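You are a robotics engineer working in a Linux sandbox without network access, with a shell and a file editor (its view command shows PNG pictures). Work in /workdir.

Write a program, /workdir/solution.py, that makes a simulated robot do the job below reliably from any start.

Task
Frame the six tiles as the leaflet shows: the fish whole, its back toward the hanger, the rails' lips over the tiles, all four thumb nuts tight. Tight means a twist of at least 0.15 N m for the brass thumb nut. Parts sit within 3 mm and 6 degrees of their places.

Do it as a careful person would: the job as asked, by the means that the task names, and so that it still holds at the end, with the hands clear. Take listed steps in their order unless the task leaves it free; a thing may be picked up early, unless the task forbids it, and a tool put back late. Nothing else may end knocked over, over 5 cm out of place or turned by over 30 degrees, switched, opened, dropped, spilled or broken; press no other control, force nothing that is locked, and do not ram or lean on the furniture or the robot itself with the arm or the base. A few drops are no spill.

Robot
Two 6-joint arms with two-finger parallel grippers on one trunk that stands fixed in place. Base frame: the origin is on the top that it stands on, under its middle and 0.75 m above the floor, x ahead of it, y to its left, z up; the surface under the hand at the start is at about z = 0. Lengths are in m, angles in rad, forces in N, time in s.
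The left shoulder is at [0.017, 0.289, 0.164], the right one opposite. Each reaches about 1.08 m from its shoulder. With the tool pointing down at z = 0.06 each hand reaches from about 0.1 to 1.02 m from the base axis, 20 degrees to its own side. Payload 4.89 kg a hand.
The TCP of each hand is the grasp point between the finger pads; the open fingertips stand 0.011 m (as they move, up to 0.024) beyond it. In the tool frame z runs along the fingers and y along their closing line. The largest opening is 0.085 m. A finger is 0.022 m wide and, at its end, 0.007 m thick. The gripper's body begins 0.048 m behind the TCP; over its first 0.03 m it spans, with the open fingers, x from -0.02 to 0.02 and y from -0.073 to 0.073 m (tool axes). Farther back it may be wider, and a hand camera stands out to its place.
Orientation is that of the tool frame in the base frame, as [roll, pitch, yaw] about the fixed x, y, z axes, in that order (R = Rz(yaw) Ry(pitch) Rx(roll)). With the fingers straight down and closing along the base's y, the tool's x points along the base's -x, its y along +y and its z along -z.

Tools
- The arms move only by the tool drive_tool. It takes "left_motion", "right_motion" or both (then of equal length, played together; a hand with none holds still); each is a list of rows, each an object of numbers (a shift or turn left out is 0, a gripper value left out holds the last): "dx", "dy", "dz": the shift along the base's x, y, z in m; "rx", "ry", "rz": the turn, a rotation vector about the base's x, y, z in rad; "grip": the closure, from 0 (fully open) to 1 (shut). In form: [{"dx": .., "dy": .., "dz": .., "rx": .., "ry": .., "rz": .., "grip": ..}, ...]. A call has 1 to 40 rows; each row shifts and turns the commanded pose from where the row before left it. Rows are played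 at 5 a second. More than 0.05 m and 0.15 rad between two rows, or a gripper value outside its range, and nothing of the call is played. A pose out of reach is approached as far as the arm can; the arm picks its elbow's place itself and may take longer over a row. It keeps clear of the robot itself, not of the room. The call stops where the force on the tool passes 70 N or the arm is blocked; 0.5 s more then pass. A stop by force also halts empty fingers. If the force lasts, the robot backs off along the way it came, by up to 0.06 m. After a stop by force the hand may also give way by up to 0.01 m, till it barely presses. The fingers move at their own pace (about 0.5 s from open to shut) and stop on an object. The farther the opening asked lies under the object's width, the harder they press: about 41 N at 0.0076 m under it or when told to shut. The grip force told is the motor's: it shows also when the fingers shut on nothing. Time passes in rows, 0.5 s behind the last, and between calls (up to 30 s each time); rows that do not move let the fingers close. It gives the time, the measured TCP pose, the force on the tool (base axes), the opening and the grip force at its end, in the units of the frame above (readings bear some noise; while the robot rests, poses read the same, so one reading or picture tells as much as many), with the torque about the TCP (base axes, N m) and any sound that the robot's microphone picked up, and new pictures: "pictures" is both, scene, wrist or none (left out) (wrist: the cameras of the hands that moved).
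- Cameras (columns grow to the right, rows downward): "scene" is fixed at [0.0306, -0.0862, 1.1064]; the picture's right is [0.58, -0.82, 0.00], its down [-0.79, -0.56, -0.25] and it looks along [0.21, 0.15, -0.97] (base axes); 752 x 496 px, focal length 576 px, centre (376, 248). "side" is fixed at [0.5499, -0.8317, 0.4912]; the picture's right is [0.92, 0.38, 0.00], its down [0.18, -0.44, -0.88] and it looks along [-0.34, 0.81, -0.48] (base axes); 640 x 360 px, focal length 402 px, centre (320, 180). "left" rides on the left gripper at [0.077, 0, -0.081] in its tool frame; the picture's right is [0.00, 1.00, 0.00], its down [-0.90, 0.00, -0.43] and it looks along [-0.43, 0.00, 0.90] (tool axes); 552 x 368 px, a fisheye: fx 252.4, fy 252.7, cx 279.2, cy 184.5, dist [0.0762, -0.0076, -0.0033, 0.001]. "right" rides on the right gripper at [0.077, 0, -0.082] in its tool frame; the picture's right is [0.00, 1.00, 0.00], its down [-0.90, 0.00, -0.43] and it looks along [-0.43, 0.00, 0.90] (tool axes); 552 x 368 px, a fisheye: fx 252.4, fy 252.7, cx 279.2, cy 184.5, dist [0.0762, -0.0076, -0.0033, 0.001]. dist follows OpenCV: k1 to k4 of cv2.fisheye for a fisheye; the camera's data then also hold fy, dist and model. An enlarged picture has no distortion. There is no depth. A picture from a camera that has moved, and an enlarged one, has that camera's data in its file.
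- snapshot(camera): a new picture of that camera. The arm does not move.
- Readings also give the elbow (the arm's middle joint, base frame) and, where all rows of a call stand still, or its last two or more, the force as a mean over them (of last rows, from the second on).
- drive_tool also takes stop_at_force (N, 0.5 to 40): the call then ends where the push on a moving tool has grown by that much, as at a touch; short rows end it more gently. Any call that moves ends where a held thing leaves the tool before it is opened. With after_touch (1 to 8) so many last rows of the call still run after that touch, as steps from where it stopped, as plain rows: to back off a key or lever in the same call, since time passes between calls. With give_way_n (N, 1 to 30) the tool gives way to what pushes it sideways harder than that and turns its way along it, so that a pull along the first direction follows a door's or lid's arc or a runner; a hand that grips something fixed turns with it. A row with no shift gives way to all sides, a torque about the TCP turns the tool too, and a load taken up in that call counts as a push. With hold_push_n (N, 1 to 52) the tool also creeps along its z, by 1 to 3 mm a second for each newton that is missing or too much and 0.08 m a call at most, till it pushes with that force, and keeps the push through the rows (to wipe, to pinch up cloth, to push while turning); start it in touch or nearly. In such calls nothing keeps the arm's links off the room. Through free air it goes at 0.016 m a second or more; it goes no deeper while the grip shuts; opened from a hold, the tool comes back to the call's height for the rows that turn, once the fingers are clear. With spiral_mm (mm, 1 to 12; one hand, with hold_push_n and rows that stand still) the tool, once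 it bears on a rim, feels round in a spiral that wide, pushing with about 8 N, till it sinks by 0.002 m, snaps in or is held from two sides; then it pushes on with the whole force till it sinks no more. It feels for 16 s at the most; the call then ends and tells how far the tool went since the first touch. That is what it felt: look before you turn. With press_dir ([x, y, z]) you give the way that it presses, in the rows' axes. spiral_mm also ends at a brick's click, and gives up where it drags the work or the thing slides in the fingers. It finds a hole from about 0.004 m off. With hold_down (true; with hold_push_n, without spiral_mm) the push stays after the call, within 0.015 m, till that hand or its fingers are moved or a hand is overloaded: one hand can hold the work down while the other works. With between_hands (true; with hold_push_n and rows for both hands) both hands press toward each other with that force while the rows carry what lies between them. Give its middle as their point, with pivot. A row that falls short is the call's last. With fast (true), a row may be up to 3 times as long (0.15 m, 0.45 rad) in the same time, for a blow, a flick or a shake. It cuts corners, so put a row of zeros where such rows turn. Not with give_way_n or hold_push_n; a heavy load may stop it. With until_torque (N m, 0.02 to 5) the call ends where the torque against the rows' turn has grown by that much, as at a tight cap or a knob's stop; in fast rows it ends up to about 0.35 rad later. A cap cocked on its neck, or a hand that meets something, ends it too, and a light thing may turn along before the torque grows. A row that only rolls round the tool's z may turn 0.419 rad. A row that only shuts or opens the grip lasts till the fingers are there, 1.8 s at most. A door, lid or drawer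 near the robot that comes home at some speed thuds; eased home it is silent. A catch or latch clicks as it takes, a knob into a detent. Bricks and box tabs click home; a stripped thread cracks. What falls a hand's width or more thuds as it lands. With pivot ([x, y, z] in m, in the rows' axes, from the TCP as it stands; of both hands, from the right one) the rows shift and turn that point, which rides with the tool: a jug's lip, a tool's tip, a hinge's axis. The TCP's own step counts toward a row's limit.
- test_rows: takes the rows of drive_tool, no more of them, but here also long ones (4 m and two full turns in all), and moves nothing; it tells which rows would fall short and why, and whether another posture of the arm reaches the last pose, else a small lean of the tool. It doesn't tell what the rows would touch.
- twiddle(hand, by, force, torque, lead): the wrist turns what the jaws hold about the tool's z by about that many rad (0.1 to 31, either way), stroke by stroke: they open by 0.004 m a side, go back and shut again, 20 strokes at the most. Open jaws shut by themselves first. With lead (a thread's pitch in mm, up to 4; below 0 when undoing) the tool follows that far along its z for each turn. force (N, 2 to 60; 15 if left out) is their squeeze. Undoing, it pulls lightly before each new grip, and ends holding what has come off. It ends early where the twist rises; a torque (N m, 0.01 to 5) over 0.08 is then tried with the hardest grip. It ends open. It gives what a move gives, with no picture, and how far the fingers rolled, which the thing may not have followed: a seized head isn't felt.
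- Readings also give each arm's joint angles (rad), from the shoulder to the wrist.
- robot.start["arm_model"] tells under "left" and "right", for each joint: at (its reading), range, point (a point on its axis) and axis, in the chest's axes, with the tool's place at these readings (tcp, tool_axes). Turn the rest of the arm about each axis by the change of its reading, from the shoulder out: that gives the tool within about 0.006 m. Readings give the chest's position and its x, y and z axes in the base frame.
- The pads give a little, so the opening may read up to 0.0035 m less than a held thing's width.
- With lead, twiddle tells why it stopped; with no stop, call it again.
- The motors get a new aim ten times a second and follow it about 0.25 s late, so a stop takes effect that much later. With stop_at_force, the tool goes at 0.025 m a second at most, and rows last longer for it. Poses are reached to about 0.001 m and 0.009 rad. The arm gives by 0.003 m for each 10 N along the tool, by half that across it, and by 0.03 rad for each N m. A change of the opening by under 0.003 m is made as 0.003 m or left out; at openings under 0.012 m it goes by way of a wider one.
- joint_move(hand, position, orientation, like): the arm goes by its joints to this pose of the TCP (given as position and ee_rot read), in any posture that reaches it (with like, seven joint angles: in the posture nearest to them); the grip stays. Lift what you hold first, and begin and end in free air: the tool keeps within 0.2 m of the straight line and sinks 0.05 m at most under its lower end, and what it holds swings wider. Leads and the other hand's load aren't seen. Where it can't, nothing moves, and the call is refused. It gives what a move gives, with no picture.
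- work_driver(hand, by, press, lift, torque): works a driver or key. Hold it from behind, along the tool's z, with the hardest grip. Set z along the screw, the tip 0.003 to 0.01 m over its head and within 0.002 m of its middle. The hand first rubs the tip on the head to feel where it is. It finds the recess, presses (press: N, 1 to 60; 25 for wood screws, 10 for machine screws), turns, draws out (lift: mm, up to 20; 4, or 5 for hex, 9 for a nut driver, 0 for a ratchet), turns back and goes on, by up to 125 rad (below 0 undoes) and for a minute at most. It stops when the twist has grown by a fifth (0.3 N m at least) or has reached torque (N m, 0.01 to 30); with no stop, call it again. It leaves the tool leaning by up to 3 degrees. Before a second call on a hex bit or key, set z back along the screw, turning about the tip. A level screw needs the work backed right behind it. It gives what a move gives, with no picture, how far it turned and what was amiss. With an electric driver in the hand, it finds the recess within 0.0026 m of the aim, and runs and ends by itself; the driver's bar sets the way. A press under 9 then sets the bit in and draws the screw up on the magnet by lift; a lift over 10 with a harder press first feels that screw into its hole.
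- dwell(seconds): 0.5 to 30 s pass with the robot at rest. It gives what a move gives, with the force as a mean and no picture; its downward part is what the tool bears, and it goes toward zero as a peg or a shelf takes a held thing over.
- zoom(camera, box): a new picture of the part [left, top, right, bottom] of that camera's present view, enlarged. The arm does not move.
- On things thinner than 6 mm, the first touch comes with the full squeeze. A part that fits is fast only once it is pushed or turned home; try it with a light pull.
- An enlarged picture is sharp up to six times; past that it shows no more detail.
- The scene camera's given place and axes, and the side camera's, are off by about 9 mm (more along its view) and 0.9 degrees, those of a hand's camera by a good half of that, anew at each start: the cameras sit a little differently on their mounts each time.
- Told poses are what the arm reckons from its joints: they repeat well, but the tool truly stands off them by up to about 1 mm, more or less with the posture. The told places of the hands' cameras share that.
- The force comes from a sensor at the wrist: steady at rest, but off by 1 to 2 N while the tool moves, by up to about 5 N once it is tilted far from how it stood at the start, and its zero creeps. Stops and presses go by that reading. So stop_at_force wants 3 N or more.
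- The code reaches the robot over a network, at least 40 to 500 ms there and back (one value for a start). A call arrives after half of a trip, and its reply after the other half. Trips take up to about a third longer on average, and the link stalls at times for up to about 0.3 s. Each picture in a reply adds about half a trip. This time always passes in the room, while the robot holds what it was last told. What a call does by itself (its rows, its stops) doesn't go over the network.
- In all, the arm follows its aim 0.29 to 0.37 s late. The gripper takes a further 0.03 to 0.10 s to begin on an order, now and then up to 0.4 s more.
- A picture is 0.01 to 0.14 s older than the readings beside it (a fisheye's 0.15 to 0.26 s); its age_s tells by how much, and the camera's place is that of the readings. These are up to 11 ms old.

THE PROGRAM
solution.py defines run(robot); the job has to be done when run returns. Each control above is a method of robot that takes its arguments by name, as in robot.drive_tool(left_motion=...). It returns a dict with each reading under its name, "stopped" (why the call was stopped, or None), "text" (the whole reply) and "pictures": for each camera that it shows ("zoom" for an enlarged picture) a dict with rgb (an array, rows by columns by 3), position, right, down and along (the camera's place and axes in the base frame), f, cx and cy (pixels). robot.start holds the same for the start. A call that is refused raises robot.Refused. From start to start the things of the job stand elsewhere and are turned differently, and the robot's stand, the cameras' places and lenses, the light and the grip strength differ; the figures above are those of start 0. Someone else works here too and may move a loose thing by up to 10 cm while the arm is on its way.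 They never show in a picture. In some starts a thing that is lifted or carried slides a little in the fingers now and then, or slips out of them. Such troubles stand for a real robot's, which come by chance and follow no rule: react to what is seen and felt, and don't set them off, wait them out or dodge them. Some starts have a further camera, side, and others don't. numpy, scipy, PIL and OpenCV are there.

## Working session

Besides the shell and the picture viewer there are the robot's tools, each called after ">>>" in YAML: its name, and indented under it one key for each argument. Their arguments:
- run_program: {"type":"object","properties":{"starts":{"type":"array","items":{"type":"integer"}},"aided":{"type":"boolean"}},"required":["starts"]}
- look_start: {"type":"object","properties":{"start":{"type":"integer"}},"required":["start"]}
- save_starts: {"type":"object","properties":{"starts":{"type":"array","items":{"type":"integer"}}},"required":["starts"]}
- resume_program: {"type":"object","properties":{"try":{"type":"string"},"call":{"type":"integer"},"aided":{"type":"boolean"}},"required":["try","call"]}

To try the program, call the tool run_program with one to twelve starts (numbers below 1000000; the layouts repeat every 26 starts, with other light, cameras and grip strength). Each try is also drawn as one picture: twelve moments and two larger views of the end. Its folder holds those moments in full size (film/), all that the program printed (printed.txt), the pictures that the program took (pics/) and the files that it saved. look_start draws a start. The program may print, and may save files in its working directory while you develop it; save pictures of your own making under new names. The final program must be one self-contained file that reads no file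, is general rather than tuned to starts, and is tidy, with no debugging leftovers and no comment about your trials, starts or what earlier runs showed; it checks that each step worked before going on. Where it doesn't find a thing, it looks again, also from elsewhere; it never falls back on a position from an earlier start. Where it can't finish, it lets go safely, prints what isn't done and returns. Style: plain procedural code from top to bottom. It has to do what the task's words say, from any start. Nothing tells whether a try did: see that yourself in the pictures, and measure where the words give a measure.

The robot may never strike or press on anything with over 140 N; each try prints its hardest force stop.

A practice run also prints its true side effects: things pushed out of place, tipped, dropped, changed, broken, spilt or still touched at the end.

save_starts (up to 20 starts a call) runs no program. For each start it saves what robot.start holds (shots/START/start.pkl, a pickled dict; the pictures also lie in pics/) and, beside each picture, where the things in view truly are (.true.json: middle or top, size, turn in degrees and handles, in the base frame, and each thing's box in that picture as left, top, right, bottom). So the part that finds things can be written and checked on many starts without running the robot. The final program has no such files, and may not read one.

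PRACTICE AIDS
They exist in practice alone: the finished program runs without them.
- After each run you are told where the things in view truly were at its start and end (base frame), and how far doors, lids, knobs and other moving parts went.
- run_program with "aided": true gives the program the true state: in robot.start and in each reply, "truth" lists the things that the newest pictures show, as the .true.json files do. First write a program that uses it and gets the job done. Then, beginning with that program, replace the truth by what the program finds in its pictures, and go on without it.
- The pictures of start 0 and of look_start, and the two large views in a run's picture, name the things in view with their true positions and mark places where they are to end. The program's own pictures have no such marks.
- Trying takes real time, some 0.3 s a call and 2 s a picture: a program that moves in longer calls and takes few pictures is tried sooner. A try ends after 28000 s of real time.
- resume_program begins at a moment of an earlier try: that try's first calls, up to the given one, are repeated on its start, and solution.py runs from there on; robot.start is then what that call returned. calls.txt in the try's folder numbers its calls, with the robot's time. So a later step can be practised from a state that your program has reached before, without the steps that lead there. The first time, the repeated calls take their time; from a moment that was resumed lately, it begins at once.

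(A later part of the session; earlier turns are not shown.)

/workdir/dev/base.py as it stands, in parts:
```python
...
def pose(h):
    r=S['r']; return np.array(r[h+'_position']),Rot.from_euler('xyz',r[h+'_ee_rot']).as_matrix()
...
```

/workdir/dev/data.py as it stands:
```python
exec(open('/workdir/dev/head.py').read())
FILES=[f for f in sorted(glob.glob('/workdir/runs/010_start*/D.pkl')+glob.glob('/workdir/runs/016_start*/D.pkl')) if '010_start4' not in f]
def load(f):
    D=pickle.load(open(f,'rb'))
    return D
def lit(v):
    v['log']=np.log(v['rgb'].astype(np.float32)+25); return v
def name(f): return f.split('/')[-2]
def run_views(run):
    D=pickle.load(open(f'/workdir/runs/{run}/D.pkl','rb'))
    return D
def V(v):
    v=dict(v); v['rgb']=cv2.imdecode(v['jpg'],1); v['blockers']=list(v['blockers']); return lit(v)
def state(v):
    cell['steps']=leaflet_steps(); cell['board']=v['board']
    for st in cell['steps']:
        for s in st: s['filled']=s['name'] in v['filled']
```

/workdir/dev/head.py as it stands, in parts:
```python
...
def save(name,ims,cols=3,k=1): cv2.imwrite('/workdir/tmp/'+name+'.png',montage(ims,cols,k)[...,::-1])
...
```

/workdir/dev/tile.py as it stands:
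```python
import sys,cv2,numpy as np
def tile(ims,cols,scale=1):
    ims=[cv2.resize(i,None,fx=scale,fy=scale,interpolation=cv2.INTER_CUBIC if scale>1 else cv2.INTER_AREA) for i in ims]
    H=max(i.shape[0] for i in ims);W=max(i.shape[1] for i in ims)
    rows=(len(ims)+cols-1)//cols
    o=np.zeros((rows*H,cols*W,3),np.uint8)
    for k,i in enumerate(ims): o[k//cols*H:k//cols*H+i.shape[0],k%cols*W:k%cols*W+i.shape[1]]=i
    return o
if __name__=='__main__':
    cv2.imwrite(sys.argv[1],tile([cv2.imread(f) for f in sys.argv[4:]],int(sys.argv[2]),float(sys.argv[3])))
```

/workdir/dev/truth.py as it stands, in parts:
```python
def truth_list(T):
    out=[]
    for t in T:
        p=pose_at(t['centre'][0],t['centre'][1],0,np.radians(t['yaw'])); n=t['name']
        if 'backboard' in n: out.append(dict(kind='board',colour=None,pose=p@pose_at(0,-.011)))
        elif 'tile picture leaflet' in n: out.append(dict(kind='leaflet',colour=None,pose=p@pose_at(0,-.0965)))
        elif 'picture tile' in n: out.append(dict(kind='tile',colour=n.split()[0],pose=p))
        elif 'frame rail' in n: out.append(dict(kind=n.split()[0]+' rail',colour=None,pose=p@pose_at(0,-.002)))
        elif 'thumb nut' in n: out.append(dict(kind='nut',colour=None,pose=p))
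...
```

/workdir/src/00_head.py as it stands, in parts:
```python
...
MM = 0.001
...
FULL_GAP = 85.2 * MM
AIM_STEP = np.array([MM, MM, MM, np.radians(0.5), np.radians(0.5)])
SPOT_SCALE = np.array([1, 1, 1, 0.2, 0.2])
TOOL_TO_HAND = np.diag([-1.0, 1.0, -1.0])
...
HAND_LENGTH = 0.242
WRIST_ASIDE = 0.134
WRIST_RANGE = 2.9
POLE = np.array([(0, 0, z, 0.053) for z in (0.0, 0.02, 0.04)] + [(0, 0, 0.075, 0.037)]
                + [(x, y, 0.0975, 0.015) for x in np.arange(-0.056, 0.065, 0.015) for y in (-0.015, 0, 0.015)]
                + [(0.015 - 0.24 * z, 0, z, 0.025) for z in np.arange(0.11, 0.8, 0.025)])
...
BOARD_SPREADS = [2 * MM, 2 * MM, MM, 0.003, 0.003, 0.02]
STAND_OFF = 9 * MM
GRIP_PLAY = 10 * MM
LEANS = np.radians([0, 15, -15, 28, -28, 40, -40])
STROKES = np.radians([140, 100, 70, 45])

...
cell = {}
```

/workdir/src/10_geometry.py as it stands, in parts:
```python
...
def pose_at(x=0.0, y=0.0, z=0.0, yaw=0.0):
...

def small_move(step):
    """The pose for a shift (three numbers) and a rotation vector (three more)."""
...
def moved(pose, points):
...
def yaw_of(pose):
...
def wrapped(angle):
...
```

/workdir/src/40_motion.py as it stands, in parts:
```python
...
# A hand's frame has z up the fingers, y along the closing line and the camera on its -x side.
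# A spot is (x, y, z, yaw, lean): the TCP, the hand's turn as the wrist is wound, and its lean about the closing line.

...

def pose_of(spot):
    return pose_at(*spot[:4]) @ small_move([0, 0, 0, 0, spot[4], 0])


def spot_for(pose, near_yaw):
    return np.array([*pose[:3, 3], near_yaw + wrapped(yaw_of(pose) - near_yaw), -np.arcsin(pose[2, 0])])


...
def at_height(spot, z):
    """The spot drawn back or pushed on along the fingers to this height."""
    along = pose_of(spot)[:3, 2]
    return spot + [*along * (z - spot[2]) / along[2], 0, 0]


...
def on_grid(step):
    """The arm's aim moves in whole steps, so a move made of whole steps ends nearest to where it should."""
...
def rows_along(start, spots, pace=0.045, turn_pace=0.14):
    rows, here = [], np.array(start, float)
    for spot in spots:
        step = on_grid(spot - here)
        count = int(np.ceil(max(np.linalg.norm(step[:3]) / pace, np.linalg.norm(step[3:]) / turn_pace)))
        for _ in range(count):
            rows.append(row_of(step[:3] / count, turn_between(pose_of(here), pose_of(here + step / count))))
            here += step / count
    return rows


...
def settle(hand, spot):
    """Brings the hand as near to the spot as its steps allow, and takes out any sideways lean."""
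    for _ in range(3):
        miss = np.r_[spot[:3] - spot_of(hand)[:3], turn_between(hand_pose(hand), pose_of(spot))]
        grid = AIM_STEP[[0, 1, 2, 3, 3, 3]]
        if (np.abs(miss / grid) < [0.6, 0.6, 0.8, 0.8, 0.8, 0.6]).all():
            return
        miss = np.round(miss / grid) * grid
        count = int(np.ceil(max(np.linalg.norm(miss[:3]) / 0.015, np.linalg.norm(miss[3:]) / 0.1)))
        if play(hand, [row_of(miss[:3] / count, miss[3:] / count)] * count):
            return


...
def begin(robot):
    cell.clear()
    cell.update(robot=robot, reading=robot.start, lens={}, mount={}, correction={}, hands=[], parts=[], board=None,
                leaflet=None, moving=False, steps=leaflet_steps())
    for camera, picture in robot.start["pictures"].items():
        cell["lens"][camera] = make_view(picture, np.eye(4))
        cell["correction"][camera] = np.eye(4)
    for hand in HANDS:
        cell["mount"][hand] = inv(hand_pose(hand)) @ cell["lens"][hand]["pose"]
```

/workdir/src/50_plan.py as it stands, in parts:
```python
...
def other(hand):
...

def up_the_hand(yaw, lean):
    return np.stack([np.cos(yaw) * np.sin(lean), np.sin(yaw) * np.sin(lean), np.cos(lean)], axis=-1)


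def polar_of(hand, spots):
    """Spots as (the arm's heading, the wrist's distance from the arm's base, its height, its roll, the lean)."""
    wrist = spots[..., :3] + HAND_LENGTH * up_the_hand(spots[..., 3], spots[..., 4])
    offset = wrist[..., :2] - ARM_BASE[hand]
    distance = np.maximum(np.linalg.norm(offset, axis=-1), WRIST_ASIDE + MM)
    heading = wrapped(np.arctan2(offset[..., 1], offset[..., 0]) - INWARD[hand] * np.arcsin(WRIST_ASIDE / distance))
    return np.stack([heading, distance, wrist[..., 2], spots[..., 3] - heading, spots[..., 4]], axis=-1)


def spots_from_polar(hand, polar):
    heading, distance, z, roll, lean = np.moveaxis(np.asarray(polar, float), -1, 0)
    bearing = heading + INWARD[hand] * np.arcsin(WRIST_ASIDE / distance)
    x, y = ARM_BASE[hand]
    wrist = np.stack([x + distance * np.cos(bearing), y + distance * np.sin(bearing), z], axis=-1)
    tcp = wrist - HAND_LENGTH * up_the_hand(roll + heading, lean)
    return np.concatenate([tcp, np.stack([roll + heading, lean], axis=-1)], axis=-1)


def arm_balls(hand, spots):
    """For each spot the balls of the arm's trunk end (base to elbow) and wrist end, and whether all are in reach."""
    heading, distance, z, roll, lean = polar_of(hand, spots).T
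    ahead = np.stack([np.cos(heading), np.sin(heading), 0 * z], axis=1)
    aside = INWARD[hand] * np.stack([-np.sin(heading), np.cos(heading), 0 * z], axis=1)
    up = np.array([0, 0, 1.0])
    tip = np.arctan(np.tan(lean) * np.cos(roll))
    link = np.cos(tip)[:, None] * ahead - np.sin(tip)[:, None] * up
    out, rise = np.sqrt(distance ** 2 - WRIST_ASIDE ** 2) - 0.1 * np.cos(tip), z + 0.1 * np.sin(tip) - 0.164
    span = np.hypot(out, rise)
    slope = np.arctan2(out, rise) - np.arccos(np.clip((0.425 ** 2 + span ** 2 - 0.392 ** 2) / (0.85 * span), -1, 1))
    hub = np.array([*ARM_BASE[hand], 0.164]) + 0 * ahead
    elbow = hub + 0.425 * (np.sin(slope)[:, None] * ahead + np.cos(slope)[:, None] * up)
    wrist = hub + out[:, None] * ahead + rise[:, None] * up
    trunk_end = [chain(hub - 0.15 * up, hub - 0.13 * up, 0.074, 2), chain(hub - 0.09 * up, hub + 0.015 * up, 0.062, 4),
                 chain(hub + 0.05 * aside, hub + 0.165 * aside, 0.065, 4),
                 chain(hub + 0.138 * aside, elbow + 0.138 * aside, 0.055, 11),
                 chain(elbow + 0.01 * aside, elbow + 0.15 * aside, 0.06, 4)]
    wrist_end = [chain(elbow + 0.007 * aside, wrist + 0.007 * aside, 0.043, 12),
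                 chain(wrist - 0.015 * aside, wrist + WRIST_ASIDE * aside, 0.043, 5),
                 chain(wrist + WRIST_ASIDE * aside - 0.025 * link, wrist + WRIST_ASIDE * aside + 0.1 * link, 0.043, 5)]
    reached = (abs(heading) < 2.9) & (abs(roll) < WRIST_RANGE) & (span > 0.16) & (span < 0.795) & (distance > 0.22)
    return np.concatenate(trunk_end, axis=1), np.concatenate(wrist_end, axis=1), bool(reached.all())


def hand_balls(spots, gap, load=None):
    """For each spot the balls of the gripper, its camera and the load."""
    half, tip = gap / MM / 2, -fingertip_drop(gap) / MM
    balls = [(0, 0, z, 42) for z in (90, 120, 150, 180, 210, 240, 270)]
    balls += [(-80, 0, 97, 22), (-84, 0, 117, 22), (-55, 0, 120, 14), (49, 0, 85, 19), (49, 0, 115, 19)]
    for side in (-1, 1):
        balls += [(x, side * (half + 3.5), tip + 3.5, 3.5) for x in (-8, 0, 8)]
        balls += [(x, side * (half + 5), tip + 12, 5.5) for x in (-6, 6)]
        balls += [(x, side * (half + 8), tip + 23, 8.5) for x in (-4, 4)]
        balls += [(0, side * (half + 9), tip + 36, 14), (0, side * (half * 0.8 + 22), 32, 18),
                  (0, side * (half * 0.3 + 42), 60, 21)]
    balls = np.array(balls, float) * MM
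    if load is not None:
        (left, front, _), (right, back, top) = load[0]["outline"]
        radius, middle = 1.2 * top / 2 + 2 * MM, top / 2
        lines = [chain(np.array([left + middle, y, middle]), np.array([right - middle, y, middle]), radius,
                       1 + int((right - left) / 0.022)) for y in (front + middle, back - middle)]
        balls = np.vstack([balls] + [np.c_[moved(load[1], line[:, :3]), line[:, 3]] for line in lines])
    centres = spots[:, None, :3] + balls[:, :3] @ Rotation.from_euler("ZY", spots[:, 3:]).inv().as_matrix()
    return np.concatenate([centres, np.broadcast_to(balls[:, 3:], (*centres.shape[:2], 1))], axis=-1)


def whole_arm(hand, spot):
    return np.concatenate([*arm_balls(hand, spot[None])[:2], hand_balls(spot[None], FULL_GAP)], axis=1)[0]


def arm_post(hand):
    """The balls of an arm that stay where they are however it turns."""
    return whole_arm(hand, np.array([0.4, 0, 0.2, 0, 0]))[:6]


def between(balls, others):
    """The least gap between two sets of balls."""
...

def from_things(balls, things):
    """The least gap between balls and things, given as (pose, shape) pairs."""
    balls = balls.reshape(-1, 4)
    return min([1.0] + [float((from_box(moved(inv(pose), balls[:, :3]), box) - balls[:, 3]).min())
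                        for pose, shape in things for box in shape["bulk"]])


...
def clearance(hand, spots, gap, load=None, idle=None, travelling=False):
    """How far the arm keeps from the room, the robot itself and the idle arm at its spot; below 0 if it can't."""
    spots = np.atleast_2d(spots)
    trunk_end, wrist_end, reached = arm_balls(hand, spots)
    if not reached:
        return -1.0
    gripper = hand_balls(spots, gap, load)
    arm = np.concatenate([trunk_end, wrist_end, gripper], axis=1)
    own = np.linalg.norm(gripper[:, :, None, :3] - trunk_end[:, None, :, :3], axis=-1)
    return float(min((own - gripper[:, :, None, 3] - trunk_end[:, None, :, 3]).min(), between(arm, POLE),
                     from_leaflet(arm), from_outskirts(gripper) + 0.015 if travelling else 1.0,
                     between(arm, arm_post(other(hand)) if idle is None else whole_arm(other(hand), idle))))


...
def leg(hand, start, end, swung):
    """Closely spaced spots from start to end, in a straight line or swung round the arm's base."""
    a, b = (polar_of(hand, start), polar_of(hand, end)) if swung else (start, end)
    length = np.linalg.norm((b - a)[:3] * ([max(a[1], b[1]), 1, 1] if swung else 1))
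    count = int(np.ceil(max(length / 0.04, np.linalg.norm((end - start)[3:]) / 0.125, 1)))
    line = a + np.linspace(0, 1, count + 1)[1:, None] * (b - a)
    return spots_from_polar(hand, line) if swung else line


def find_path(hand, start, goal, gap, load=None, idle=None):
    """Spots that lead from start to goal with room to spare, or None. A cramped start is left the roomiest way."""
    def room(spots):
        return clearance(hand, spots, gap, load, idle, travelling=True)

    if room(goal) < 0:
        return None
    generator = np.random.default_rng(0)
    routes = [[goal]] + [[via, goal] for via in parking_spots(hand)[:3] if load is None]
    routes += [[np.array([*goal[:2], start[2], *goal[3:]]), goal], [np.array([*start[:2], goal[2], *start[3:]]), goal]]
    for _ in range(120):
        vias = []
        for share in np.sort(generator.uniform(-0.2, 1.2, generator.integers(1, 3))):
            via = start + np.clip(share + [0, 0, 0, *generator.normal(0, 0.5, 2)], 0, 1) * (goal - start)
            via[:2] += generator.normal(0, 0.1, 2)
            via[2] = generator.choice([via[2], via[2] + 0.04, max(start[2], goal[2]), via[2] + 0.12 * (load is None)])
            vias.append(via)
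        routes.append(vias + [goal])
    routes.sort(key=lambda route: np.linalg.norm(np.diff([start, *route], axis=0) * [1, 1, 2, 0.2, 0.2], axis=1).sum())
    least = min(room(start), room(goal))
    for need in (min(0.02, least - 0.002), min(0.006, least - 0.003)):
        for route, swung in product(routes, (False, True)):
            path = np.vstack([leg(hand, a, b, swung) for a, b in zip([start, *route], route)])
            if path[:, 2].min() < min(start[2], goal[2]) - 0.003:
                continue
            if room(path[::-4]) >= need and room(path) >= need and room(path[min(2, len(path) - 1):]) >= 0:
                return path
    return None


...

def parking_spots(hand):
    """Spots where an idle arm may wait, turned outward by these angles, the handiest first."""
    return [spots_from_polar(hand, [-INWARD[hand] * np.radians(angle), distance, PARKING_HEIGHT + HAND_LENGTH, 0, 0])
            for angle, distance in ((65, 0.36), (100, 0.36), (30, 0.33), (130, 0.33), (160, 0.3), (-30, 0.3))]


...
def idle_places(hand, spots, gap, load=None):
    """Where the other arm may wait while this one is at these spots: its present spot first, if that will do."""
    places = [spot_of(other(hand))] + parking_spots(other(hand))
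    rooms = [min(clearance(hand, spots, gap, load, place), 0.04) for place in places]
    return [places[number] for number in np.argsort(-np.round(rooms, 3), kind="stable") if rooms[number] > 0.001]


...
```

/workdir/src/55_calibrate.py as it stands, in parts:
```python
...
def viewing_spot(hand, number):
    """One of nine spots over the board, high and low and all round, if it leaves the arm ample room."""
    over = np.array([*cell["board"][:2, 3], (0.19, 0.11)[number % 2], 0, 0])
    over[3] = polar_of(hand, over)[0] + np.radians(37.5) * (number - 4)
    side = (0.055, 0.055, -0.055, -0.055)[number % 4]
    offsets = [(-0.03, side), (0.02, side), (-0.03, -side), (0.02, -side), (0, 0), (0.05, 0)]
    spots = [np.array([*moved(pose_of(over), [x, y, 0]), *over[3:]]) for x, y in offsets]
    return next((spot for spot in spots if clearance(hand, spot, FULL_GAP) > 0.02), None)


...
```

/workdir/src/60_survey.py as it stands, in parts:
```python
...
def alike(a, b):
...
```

```bash
cd /workdir; cat > tmp/v6.py <<'E'
exec(open('/workdir/dev/head.py').read())
cell['leaflet']=None
def show(hand,s,idle):
    s=np.array([s]); t,w,_=arm_balls(hand,s); g=hand_balls(s,.058)
    O=whole_arm(other(hand),idle); to,wo,_=arm_balls(other(hand),idle[None])
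    A=np.concatenate([t,w,g],1)[0]
    d=cdist(A[:,:3],O[:,:3])-A[:,3:]-O[:,3]; i,j=np.unravel_index(d.argmin(),d.shape)
    print(round(d.min(),3),i,j,A[i].round(3),O[j].round(3),t.shape[1],w.shape[1],'post',round(between(A,arm_post(other(hand))),3))
for p in parking_spots('left'): print(p.round(3)); show('right',[.249,.434,.0367,2.335,0],p); show('right',[.263,.33,.029,-.065,0],p)
for p in parking_spots('right'): print(p.round(3)); show('left',[.107,-.278,.047,-3.673,0],p)
E
python3 tmp/v6.py; grep -n "326 confirm" runs/020_start1/log.txt; awk '$2>=323 && $2<=331' runs/020_start1/calls.txt;  awk '$2>=356 && $2<=363' runs/020_start20/calls.txt; awk '$2>=487 && $2<=494' runs/020_start20/calls.txt
```

```text
[0.323 0.666 0.33  1.134 0.   ]
-0.059 42 13 [0.204 0.318 0.279 0.043] [0.165 0.319 0.282 0.055] 25 22 post 0.069
-0.057 56 9 [0.208 0.334 0.149 0.014] [0.21  0.35  0.164 0.065] 25 22 post 0.062
[0.134 0.772 0.33  1.745 0.   ]
-0.076 48 9 [0.249 0.434 0.157 0.042] [0.222 0.449 0.164 0.065] 25 22 post 0.069
-0.017 53 14 [0.263 0.33  0.299 0.042] [0.207 0.382 0.322 0.055] 25 22 post 0.062
[0.388 0.455 0.33  0.524 0.   ]
0.022 42 12 [0.204 0.318 0.279 0.043] [0.096 0.282 0.24  0.055] 25 22 post 0.069
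-0.023 55 8 [0.179 0.335 0.146 0.022] [0.123 0.31  0.164 0.065] 25 22 post 0.062
[-0.031  0.737  0.33   2.269  0.   ]
-0.057 53 14 [0.249 0.434 0.307 0.042] [0.214 0.451 0.316 0.055] 25 22 post 0.069
0.028 53 15 [0.263 0.33  0.299 0.042] [0.227 0.436 0.354 0.055] 25 22 post 0.062
[-0.146  0.638  0.33   2.793  0.   ]
-0.002 53 15 [0.249 0.434 0.307 0.042] [0.211 0.512 0.346 0.055] 25 22 post 0.069
0.062 55 4 [0.179 0.335 0.146 0.022] [0.06  0.42  0.144 0.062] 25 22 post 0.062
[ 0.225  0.17   0.33  -0.524  0.   ]
-0.002 33 71 [0.293 0.197 0.299 0.043] [0.255 0.206 0.323 0.004] 25 22 post 0.069
0.007 40 70 [0.254 0.224 0.271 0.043] [0.248 0.21  0.323 0.004] 25 22 post 0.062
[ 0.323 -0.666  0.33  -1.134  0.   ]
-0.045 55 9 [ 0.179 -0.321  0.164  0.022] [ 0.21  -0.35   0.164  0.065] 25 22 post 0.018
[ 0.134 -0.772  0.33  -1.745  0.   ]
0.018 78 3 [ 0.081 -0.322  0.107  0.021] [ 0.06  -0.42   0.109  0.062] 25 22 post 0.018
[ 0.388 -0.455  0.33  -0.524  0.   ]
-0.082 49 11 [ 0.107 -0.278  0.197  0.042] [ 0.113 -0.291  0.202  0.055] 25 22 post 0.018
[-0.031 -0.737  0.33  -2.269  0.   ]
0.018 78 3 [ 0.081 -0.322  0.107  0.021] [ 0.06  -0.42   0.109  0.062] 25 22 post 0.018
[-0.146 -0.638  0.33  -2.793  0.   ]
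0.018 78 3 [ 0.081 -0.322  0.107  0.021] [ 0.06  -0.42   0.109  0.062] 25 22 post 0.018
[ 0.225 -0.17   0.33   0.524  0.   ]
-0.028 35 70 [ 0.196 -0.12   0.308  0.043] [ 0.202 -0.13   0.323  0.004] 25 22 post 0.018
39: 326 confirm tile yellow [-0.1, -0.1, 0.0, 0.0, 0.0, 0.1]
175 324.2 s drive_tool
176 325.6 s dwell
177 326.0 s zoom
178 327.5 s drive_tool
179 329.8 s drive_tool
255 357.1 s drive_tool
256 358.2 s dwell
257 358.3 s zoom
258 359.6 s drive_tool
259 360.6 s drive_tool
260 361.7 s drive_tool
261 362.6 s drive_tool
349 487.4 s drive_tool
350 488.5 s dwell
351 488.6 s zoom
352 490.5 s drive_tool
353 492.6 s drive_tool
354 493.6 s drive_tool
```

```bash
cd /workdir; for r in 020_start5 020_start3 020_start20; do echo $r; grep "tile\|nudge\| down" runs/$r/log.txt | grep -v "confirm\|grasp\|plan" | cut -c1-100 | head -44; done
```

```text
020_start5
 168 down 0.248 [0.093, -0.451]
 172 slot pink tile [0.6, -0.5, -0.3, 0.2, -0.1, -0.1] 0.672
 193 down 1.3 [-0.197, 0.27]
 199 down 1.72 [-0.538, 0.847]
 206 down 1.93 [0.707, 0.1]
 212 down -0.898 [0.36, 0.617]
 215 slot blue tile [0.9, 1.4, -0.2, -0.1, -1.0, -0.1] 0.762
 221 nudge [0.0, 1.0] 1.45 0.165
 226 slot blue tile [0.5, 0.2, -0.9, -0.2, -0.6, 0.3] 0.759
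 263 down -0.697 [-0.384, -0.463]
 267 slot yellow tile [-0.6, -0.7, 0.4, 0.3, 0.9, 0.2] 0.765
 291 down 0.397 [1.094, 0.104]
 295 slot purple tile [-0.3, -0.1, -0.9, 1.2, 0.2, 0.3] 0.791
 328 down 1.86 [0.16, -0.328]
 334 down 1.08 [-0.739, 0.153]
 342 down 8.28 [0.862, -0.56]
 348 down 1 [-0.181, 0.013]
 354 down 2 [0.668, -0.845]
 361 down 1.82 [0.131, 0.018]
 391 down 0.992 [-0.388, 0.275]
 397 down 1.85 [0.402, -0.363]
 403 down 1.07 [-0.053, -0.151]
 411 down -1.01 [-0.197, 0.868]
 415 slot green tile [-0.2, -9.3, -2.1, -0.2, 0.2, -0.2] 0.893
 422 nudge [0.0, -1.0] 9.33 1.05
 426 slot green tile [-0.0, 1.1, -2.0, -0.4, -0.1, -0.0] 0.89
 466 down 1.18 [-0.653, 0.486]
 472 down 1.15 [0.537, 0.276]
 478 down -1.16 [0.314, 0.145]
 482 slot orange tile [0.5, -9.2, -1.1, 0.2, -0.4, -0.3] 0.619
 491 nudge [0.0, -1.0] 9.36 -0.304
 495 slot orange tile [0.0, 2.9, -0.4, 0.2, 0.2, -0.2] 0.672
 524 down 0.311 [0.1, -0.2, 1.0]
 572 down -0.568 [-1.6, 2.2, 7.2]
020_start3
 150 DROPPED tile [0.352, 0.415, 0.086, -0.097, -0.002]
 174 down -0.799 [0.275, -0.171]
 178 slot pink tile [-0.3, -0.0, -0.4, -0.2, 0.1, 0.1] 0.896
 202 down -1.19 [-0.534, 0.411]
 205 slot blue tile [-0.2, -0.5, -0.8, 0.1, -0.3, -0.2] 0.847
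 240 down 0.692 [-0.073, 0.307]
 244 down 0.446 [0.104, 0.388]
 251 down 0.533 [0.179, -0.295]
 258 down 3.09 [0.357, -0.694]
 264 down 0.337 [0.349, 0.354]
 267 slot yellow tile [-0.8, 1.5, -0.3, -0.2, 0.1, 0.4] 0.646
 273 nudge [0.0, 1.0] 1.72 0.7
 278 slot yellow tile [-0.8, -0.5, -0.4, -0.1, 0.2, 0.2] 0.665
 300 down -0.949 [0.146, 0.451]
 304 slot purple tile [-0.3, -0.2, -1.0, 0.7, 0.0, -0.1] 0.825
 332 down -0.974 [0.051, -0.195]
 335 slot green tile [-8.8, -1.0, -0.3, 0.7, -0.0, -0.3] 0.764
 341 nudge [-1.0, 0.0] 8.95 0.351
 345 slot green tile [0.7, -1.6, -0.3, 0.8, 0.2, -0.1] 0.851
 353 nudge [0.0, -1.0] 1.72 0.701
 357 slot green tile [0.7, -1.4, -0.2, 0.8, 0.0, 0.1] 0.875
 362 nudge [0.0, -1.0] 1.56 0.76
 366 slot green tile [0.8, -1.2, -0.2, 0.8, -0.2, -0.0] 0.925
 373 nudge [0.0, -1.0] 1.33 1.3
 378 slot green tile [0.7, -1.2, -0.2, 0.8, 0.0, 0.1] 0.9
 404 DROPPED tile [0.15, 0.213, 0.086, 2.685, -0.003]
 455 DROPPED tile [0.163, 0.025, 0.053, 3.703, -0.004]
020_start20
 162 down -1.38 [0.068, 0.169]
 165 slot pink tile [-0.3, 0.6, -0.6, 0.4, -0.4, 0.3] 0.711
 188 down -1.28 [0.288, 0.221]
 191 slot blue tile [-0.0, 0.7, -0.7, -0.1, -0.1, -0.2] 0.922
 196 nudge [0.0, 1.0] 0.814 0.608
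 201 slot blue tile [0.8, -0.8, 0.4, 0.3, -0.8, -0.1] 0.839
 222 down -1.29 [0.136, -0.205]
 226 slot yellow tile [0.4, 0.4, -1.1, 0.0, 0.1, 0.3] 0.924
 250 down -1.38 [0.451, 0.281]
 253 slot purple tile [0.4, 1.1, 0.2, 1.5, 0.1, -0.4] 0.839
 284 down -0.942 [-0.242, -0.46]
 287 slot green tile [-1.3, -9.1, -0.8, 0.1, 0.8, -0.0] 0.791
 295 nudge [0.0, -1.0] 9.14 1.65
 300 slot green tile [-1.3, 0.6, -0.8, 0.1, 0.9, 0.1] 0.823
 306 nudge [-1.0, 0.0] 1.32 0.219
 310 slot green tile [-0.5, 0.6, -0.9, 0.2, 0.7, 0.0] 0.85
 331 down -0.703 [-0.389, -0.075]
 335 slot orange tile [8.2, 0.2, -0.4, 0.4, -0.1, 0.3] 0.806
 342 nudge [1.0, 0.0] 8.33 0.645
 346 slot orange tile [-0.7, 0.3, -0.7, 0.6, 0.1, 0.1] 0.729
 430 down 1.33 [0.0, 0.4, 0.7]
 480 down 1.33 [-0.6, -1.1, 0.5]
 566 down 0.25 [-1.9, -2.2, 8.2]
```

```bash
cd /workdir; awk '$1>=455 && $1<=500' runs/020_start5/log.txt | cut -c1-130; awk '$1>=328 && $1<=380' runs/020_start3/log.txt | cut -c1-130; cat > tmp/v7.py <<'E'
exec(open('/workdir/dev/data.py').read())
for run in ['020_start5','020_start3','020_start20','019_start17']:
    D=run_views(run); best={}
    for v in D:
        if not v.get('truth'): continue
        T=v['truth']; b=[t for t in T if 'backboard' in t['name']]
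        if not b: continue
        B=truth_list(b)[0]['pose']
        for t in T:
            if 'picture tile' in t['name'] and t['centre'][2]>.012 and t['centre'][2]<.025:
                c=t['name'].split()[0]; col,row=TILE_PLACES[c]
                best[c]=((moved(inv(B),t['centre'])[:2]*1000-[col*51,row*25.5]).round(1).tolist(),t['tilt'],t['foot_top_z'])
    print(run,best)
D=run_views('020_start5'); v=V([v for v in D if 494<v['t']<496][0])
D=run_views('020_start3'); w=V([v for v in D if 377<v['t']<379][0])
save('a',[v['rgb'],w['rgb']],2,1.3)
E
python3 tmp/v7.py
```

```text
 455 load [0.5, 0.4, -0.4, 0.0, 2.1, 0.0] 0.766
 455 board [-0.1, -1.4, -0.2, 0.1, 0.1, -0.0] 0.79 0.645 [-0.441, 0.064, 0.118]
 460 load [0.1, 0.3, -0.9, -0.0, 0.8, 0.1] 0.796
 460 board [0.2, 0.1, 0.1, -0.0, 0.2, -0.0] 0.751 0.839 [-0.002, 0.107, 0.074]
 466 down 1.18 [-0.653, 0.486]
 468 load [0.2, 0.3, -0.9, -0.0, 0.9, 0.1] 0.773
 468 board doubtful 0.674 0.222
 468 board [0.0, 0.1, -0.2, -0.1, 0.1, 0.0] 0.674 0.801 [-0.009, 0.126, 0.004]
 472 down 1.15 [0.537, 0.276]
 474 load [0.2, 0.3, -0.9, -0.0, 1.0, 0.1] 0.773
 474 board [-0.1, -0.1, -0.1, -0.1, 0.2, -0.0] 0.735 0.821 [-0.047, 0.085, -0.009]
 478 down -1.16 [0.314, 0.145]
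 482 board [-0.2, -0.1, -0.2, -0.0, 0.1, -0.0] 0.755 0.758 [-0.164, 0.002, 0.137]
 482 slot orange tile [0.5, -9.2, -1.1, 0.2, -0.4, -0.3] 0.619
 491 nudge [0.0, -1.0] 9.36 -0.304
 495 board [-0.0, -0.2, -0.2, 0.1, 0.1, 0.0] 0.837 0.759 [-0.563, 0.025, 0.269]
 495 slot orange tile [0.0, 2.9, -0.4, 0.2, 0.2, -0.2] 0.672
 495 plan short rail at the tail right [0.337, -0.208, 0.033, -0.02, -0.0] [0.292, -0.125, 0.047, 0.128, -0.0] 1 0
 500 confirm short rail None [-2.2, -1.0, 0.0, 0.0, 0.0, 0.6]
 330 load [0.1, 0.4, -1.2, 0.0, 2.2, 0.1] 1
 330 board [0.1, -0.1, 0.1, -0.1, -0.0, -0.0] 0.781 0.954 [0.044, 0.062, -0.09]
 332 down -0.974 [0.051, -0.195]
 335 board [-0.3, 0.2, 0.0, -0.0, -0.0, 0.0] 0.757 0.905 [0.026, 0.034, -0.047]
 335 slot green tile [-8.8, -1.0, -0.3, 0.7, -0.0, -0.3] 0.764
 341 nudge [-1.0, 0.0] 8.95 0.351
 345 board [0.7, -0.2, 0.1, -0.0, 0.0, 0.1] 0.756 0.888 [0.04, 0.036, 0.017]
 345 slot green tile [0.7, -1.6, -0.3, 0.8, 0.2, -0.1] 0.851
 353 nudge [0.0, -1.0] 1.72 0.701
 357 board [0.0, 0.1, -0.1, -0.0, 0.0, 0.0] 0.768 0.889 [0.043, 0.046, -0.004]
 357 slot green tile [0.7, -1.4, -0.2, 0.8, 0.0, 0.1] 0.875
 362 nudge [0.0, -1.0] 1.56 0.76
 366 board [-0.1, -0.0, -0.1, -0.0, -0.0, -0.0] 0.768 0.88 [0.031, 0.038, -0.003]
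 366 slot green tile [0.8, -1.2, -0.2, 0.8, -0.2, -0.0] 0.925
 373 nudge [0.0, -1.0] 1.33 1.3
 378 board [0.2, -0.0, 0.0, -0.0, -0.1, -0.0] 0.787 0.889 [0.022, 0.03, -0.01]
 378 slot green tile [0.7, -1.2, -0.2, 0.8, 0.0, 0.1] 0.9
 378 plan orange tile right [0.147, 0.276, 0.026, 2.337, -0.0] [0.16, 0.023, 0.04, 3.7, -0.0] 1 0
020_start5 {'pink': ([0.7, -0.5], 0, [0.014, 0.024]), 'blue': ([0.4, -0.2], 0, [0.014, 0.024]), 'yellow': ([-0.8, 0.5], 0, [0.014, 0.024]), 'purple': ([0.5, -0.8], 0, [0.014, 0.024]), 'green': ([1.2, 0.3], 0, [0.014, 0.024]), 'orange': ([0.1, 1.0], 0, [0.014, 0.024])}
020_start3 {'pink': ([0.4, -0.6], 0, [0.014, 0.024]), 'blue': ([0.1, -1.6], 0, [0.014, 0.024]), 'yellow': ([-0.3, -1.4], 0, [0.014, 0.024]), 'purple': ([0.0, -1.2], 0, [0.014, 0.024]), 'green': ([0.5, -2.7], 0, [0.014, 0.024]), 'orange': ([1.0, -6.6], 0, [0.014, 0.024])}
020_start20 {'pink': ([-1.0, 0.5], 0, [0.014, 0.024]), 'blue': ([0.0, -0.5], 0, [0.014, 0.024]), 'yellow': ([-1.0, 0.5], 0, [0.014, 0.024]), 'purple': ([-1.0, 0.5], 0, [0.014, 0.024]), 'green': ([-2.0, 0.5], 0, [0.014, 0.024]), 'orange': ([-1.0, 0.5], 0, [0.014, 0.024])}
019_start17 {'pink': ([-0.5, -0.5], 0, [0.014, 0.024]), 'blue': ([0.4, 0.7], 0, [0.014, 0.024]), 'yellow': ([-0.5, 0.3], 0, [0.014, 0.024]), 'purple': ([0.3, -1.5], 0, [0.014, 0.024]), 'green': ([0.3, -0.3], 0, [0.014, 0.024]), 'orange': ([-0.7, -0.8], 0, [0.014, 0.024])}
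```

View /workdir/tmp/a.png

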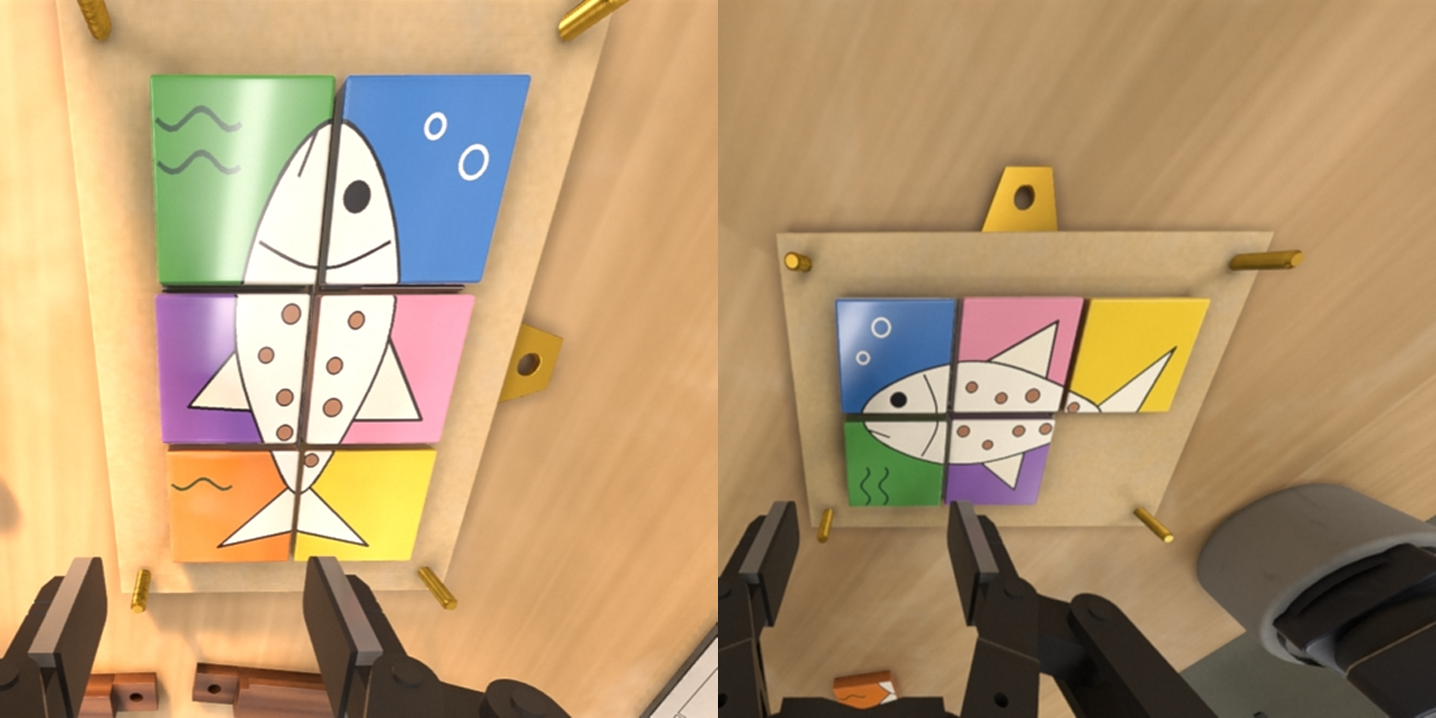

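```bash
cd /workdir; cp -r src tmp/src_020; python3 - <<'E'
def edit(p,*pairs):
    t=open(p).read()
    for a,b in pairs:
        assert t.count(a)==1,(p,a,t.count(a))
        t=t.replace(a,b)
    open(p,'w').write(t)
edit('src/00_head.py',
("AIM_STEP = np.array([MM, MM, MM, np.radians(0.5), np.radians(0.5)])","AIM_STEP = np.repeat([MM, np.radians(0.5)], 3)"),
("SPOT_SCALE = np.array([1, 1, 1, 0.2, 0.2])","SPOT_SCALE = np.repeat([1, 0.2], 3)"),
("WRIST_RANGE = 2.9\n","WRIST_RANGE = 2.9\nARMS_APART = 0.033\n"),
("STAND_OFF = 9 * MM\n","STAND_OFF = 9 * MM\nOFF_THE_RIBS = 1.5 * MM\nRIB_PLAY = 0.8 * MM\n"))
edit('src/40_motion.py',
("# A spot is (x, y, z, yaw, lean): the TCP, the hand's turn as the wrist is wound, and its lean about the closing line.",
 "# A spot is (x, y, z, yaw, lean, roll): the TCP, and the hand's turns about its z (as the wrist is wound), y and x."),
('''def pose_of(spot):
    return pose_at(*spot[:4]) @ small_move([0, 0, 0, 0, spot[4], 0])
''','''def spot_at(x=0.0, y=0.0, z=0.0, yaw=0.0, lean=0.0, roll=0.0):
    return np.array([x, y, z, yaw, lean, roll], float)


def pose_of(spot):
    return pose_at(*spot[:4]) @ small_move([0, 0, 0, 0, spot[4], 0]) @ small_move([0, 0, 0, spot[5], 0, 0])
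'''),
("    return np.array([*pose[:3, 3], near_yaw + wrapped(yaw_of(pose) - near_yaw), -np.arcsin(pose[2, 0])])",
 "    return spot_at(*pose[:3, 3], near_yaw + wrapped(yaw_of(pose) - near_yaw), -np.arcsin(pose[2, 0]), np.arctan2(*pose[2, 1:3]))"),
("spot + [*along * (z - spot[2]) / along[2], 0, 0]","spot + spot_at(*along * (z - spot[2]) / along[2])"),
("np.linalg.norm(step[3:]) / turn_pace)))","np.hypot(abs(step[3]) + abs(step[5]), step[4]) / turn_pace)))"),
('''allow, and takes out any sideways lean."""''','''allow."""'''),
('''        grid = AIM_STEP[[0, 1, 2, 3, 3, 3]]
        if (np.abs(miss / grid) <''','''        if (np.abs(miss / AIM_STEP) <'''),
("        miss = np.round(miss / grid) * grid\n","        miss = on_grid(miss)\n"),
("leaflet=None, moving=False,","leaflet=None, moving=False, failures=[],"))
edit('src/50_plan.py',
('''def up_the_hand(yaw, lean):
    return np.stack([np.cos(yaw) * np.sin(lean), np.sin(yaw) * np.sin(lean), np.cos(lean)], axis=-1)
''','''def up_the_hand(yaw, lean, roll):
    level = np.exp(1j * yaw) * (np.sin(lean) * np.cos(roll) - 1j * np.sin(roll))
    return np.stack([level.real, level.imag, np.cos(lean) * np.cos(roll)], axis=-1)
'''),
("its height, its roll, the lean)","its height, its winding, lean, roll)"),
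("    wrist = spots[..., :3] + HAND_LENGTH * up_the_hand(spots[..., 3], spots[..., 4])\n","    yaw, lean, roll = np.moveaxis(spots[..., 3:], -1, 0)\n    wrist = spots[..., :3] + HAND_LENGTH * up_the_hand(yaw, lean, roll)\n"),
("spots[..., 3] - heading, spots[..., 4]], axis=-1)","yaw - heading, lean, roll], axis=-1)"),
("    heading, distance, z, roll, lean = np.moveaxis","    heading, distance, z, winding, lean, roll = np.moveaxis"),
("up_the_hand(roll + heading, lean)","up_the_hand(winding + heading, lean, roll)"),
("np.stack([roll + heading, lean], axis=-1)","np.stack([winding + heading, lean, roll], axis=-1)"),
("    heading, distance, z, roll, lean = polar_of(hand, spots).T","    heading, distance, z, winding, lean, roll = polar_of(hand, spots).T"),
("    tip = np.arctan(np.tan(lean) * np.cos(roll))\n","    tip = np.arctan2(*up_the_hand(winding, lean, roll).T[::2])\n"),
("(abs(roll) < WRIST_RANGE)","(abs(winding) < WRIST_RANGE)"),
('from_euler("ZY", spots[:, 3:])','from_euler("ZYX", spots[:, 3:])'),
('''def whole_arm(hand, spot):
    return np.concatenate([*arm_balls(hand, spot[None])[:2], hand_balls(spot[None], FULL_GAP)], axis=1)[0]


def arm_post(hand):
    """The balls of an arm that stay where they are however it turns."""
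    return whole_arm(hand, np.array([0.4, 0, 0.2, 0, 0]))[:6]
''','''@cache
def whole_arm(hand, *spot):
    spots = np.array([spot])
    return np.concatenate([*arm_balls(hand, spots)[:2], hand_balls(spots, FULL_GAP)], axis=1)[0]
'''),
('''def from_things(balls, things):''','''def from_other_arm(hand, balls, idle):
    """The gap to the other arm at its idle spot, or else parked where it leaves most room; ample gaps count alike."""
    gap = -1.0
    for spot in parking_spots(other(hand)) if idle is None else [idle]:
        gap = max(gap, between(balls, whole_arm(other(hand), *spot)) - ARMS_APART)
        if gap > AMPLE:
            return AMPLE
    return gap


def from_things(balls, things):'''),
("keeps from the room, the robot itself and the idle arm at its spot; below","keeps from the room, itself and the other arm; below"),
("                     between(arm, arm_post(other(hand)) if idle is None else whole_arm(other(hand), idle))))","                     from_other_arm(hand, arm, idle)))"),
("np.linalg.norm((end - start)[3:]) / 0.125","np.abs(end - start)[3:].sum() / 0.125"),
("*generator.normal(0, 0.5, 2)]","*generator.normal(0, 0.5, 3)]"),
("* [1, 1, 2, 0.2, 0.2], axis=1)","* SPOT_SCALE * [1, 1, 2, 1, 1, 1], axis=1)"),
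("def parking_spots(hand):","@cache\ndef parking_spots(hand):"),
("PARKING_HEIGHT + HAND_LENGTH, 0, 0])","PARKING_HEIGHT + HAND_LENGTH, 0, 0, 0])"),
("    rooms = [min(clearance(hand, spots, gap, load, place), 0.04) for place in places]","    rooms = [clearance(hand, spots, gap, load, place) for place in places]"))
edit('src/00_head.py',("ARMS_APART = 0.033\n","ARMS_APART = 0.033\nAMPLE = 0.025\n"))
edit('src/55_calibrate.py',
("over = np.array([*cell[\"board\"][:2, 3], (0.19, 0.11)[number % 2], 0, 0])","over = spot_at(*cell[\"board\"][:2, 3], (0.19, 0.11)[number % 2])"),
("spots = [np.array([*moved(pose_of(over), [x, y, 0]), *over[3:]]) for","spots = [spot_at(*moved(pose_of(over), [x, y, 0]), over[3]) for"))
E
grep -n ", 0, 0\]\|, 0, 0)" src/[4-9]*.py | cut -c1-170
```

```text
src/40_motion.py:26:    return pose_at(*spot[:4]) @ small_move([0, 0, 0, 0, spot[4], 0]) @ small_move([0, 0, 0, spot[5], 0, 0])
src/50_plan.py:216:    return [spots_from_polar(hand, [-INWARD[hand] * np.radians(angle), distance, PARKING_HEIGHT + HAND_LENGTH, 0, 0, 0])
src/80_handle.py:132:    settle(hand, goal + [0, 0, HOVER[kind], 0, 0])
src/80_handle.py:147:    move(hand, spot_of(hand) + [*1.5 * MM * outward, 0, 0])
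src/80_handle.py:156:        above = goal + [*pose_of(goal)[:3, :2] @ [x, y], 0, 0] + [0, 0, 12 * MM, 0, 0]
src/80_handle.py:195:         + [row_of([*back[:2] * (np.abs(back[:2]) > 1.5 * MM), min(0.0, back[2])], [0, 0, 0]), {"grip": closure(gap)}])
src/80_handle.py:246:    behind = end + [*way * (proud + 4 * MM), 0, 0]
```

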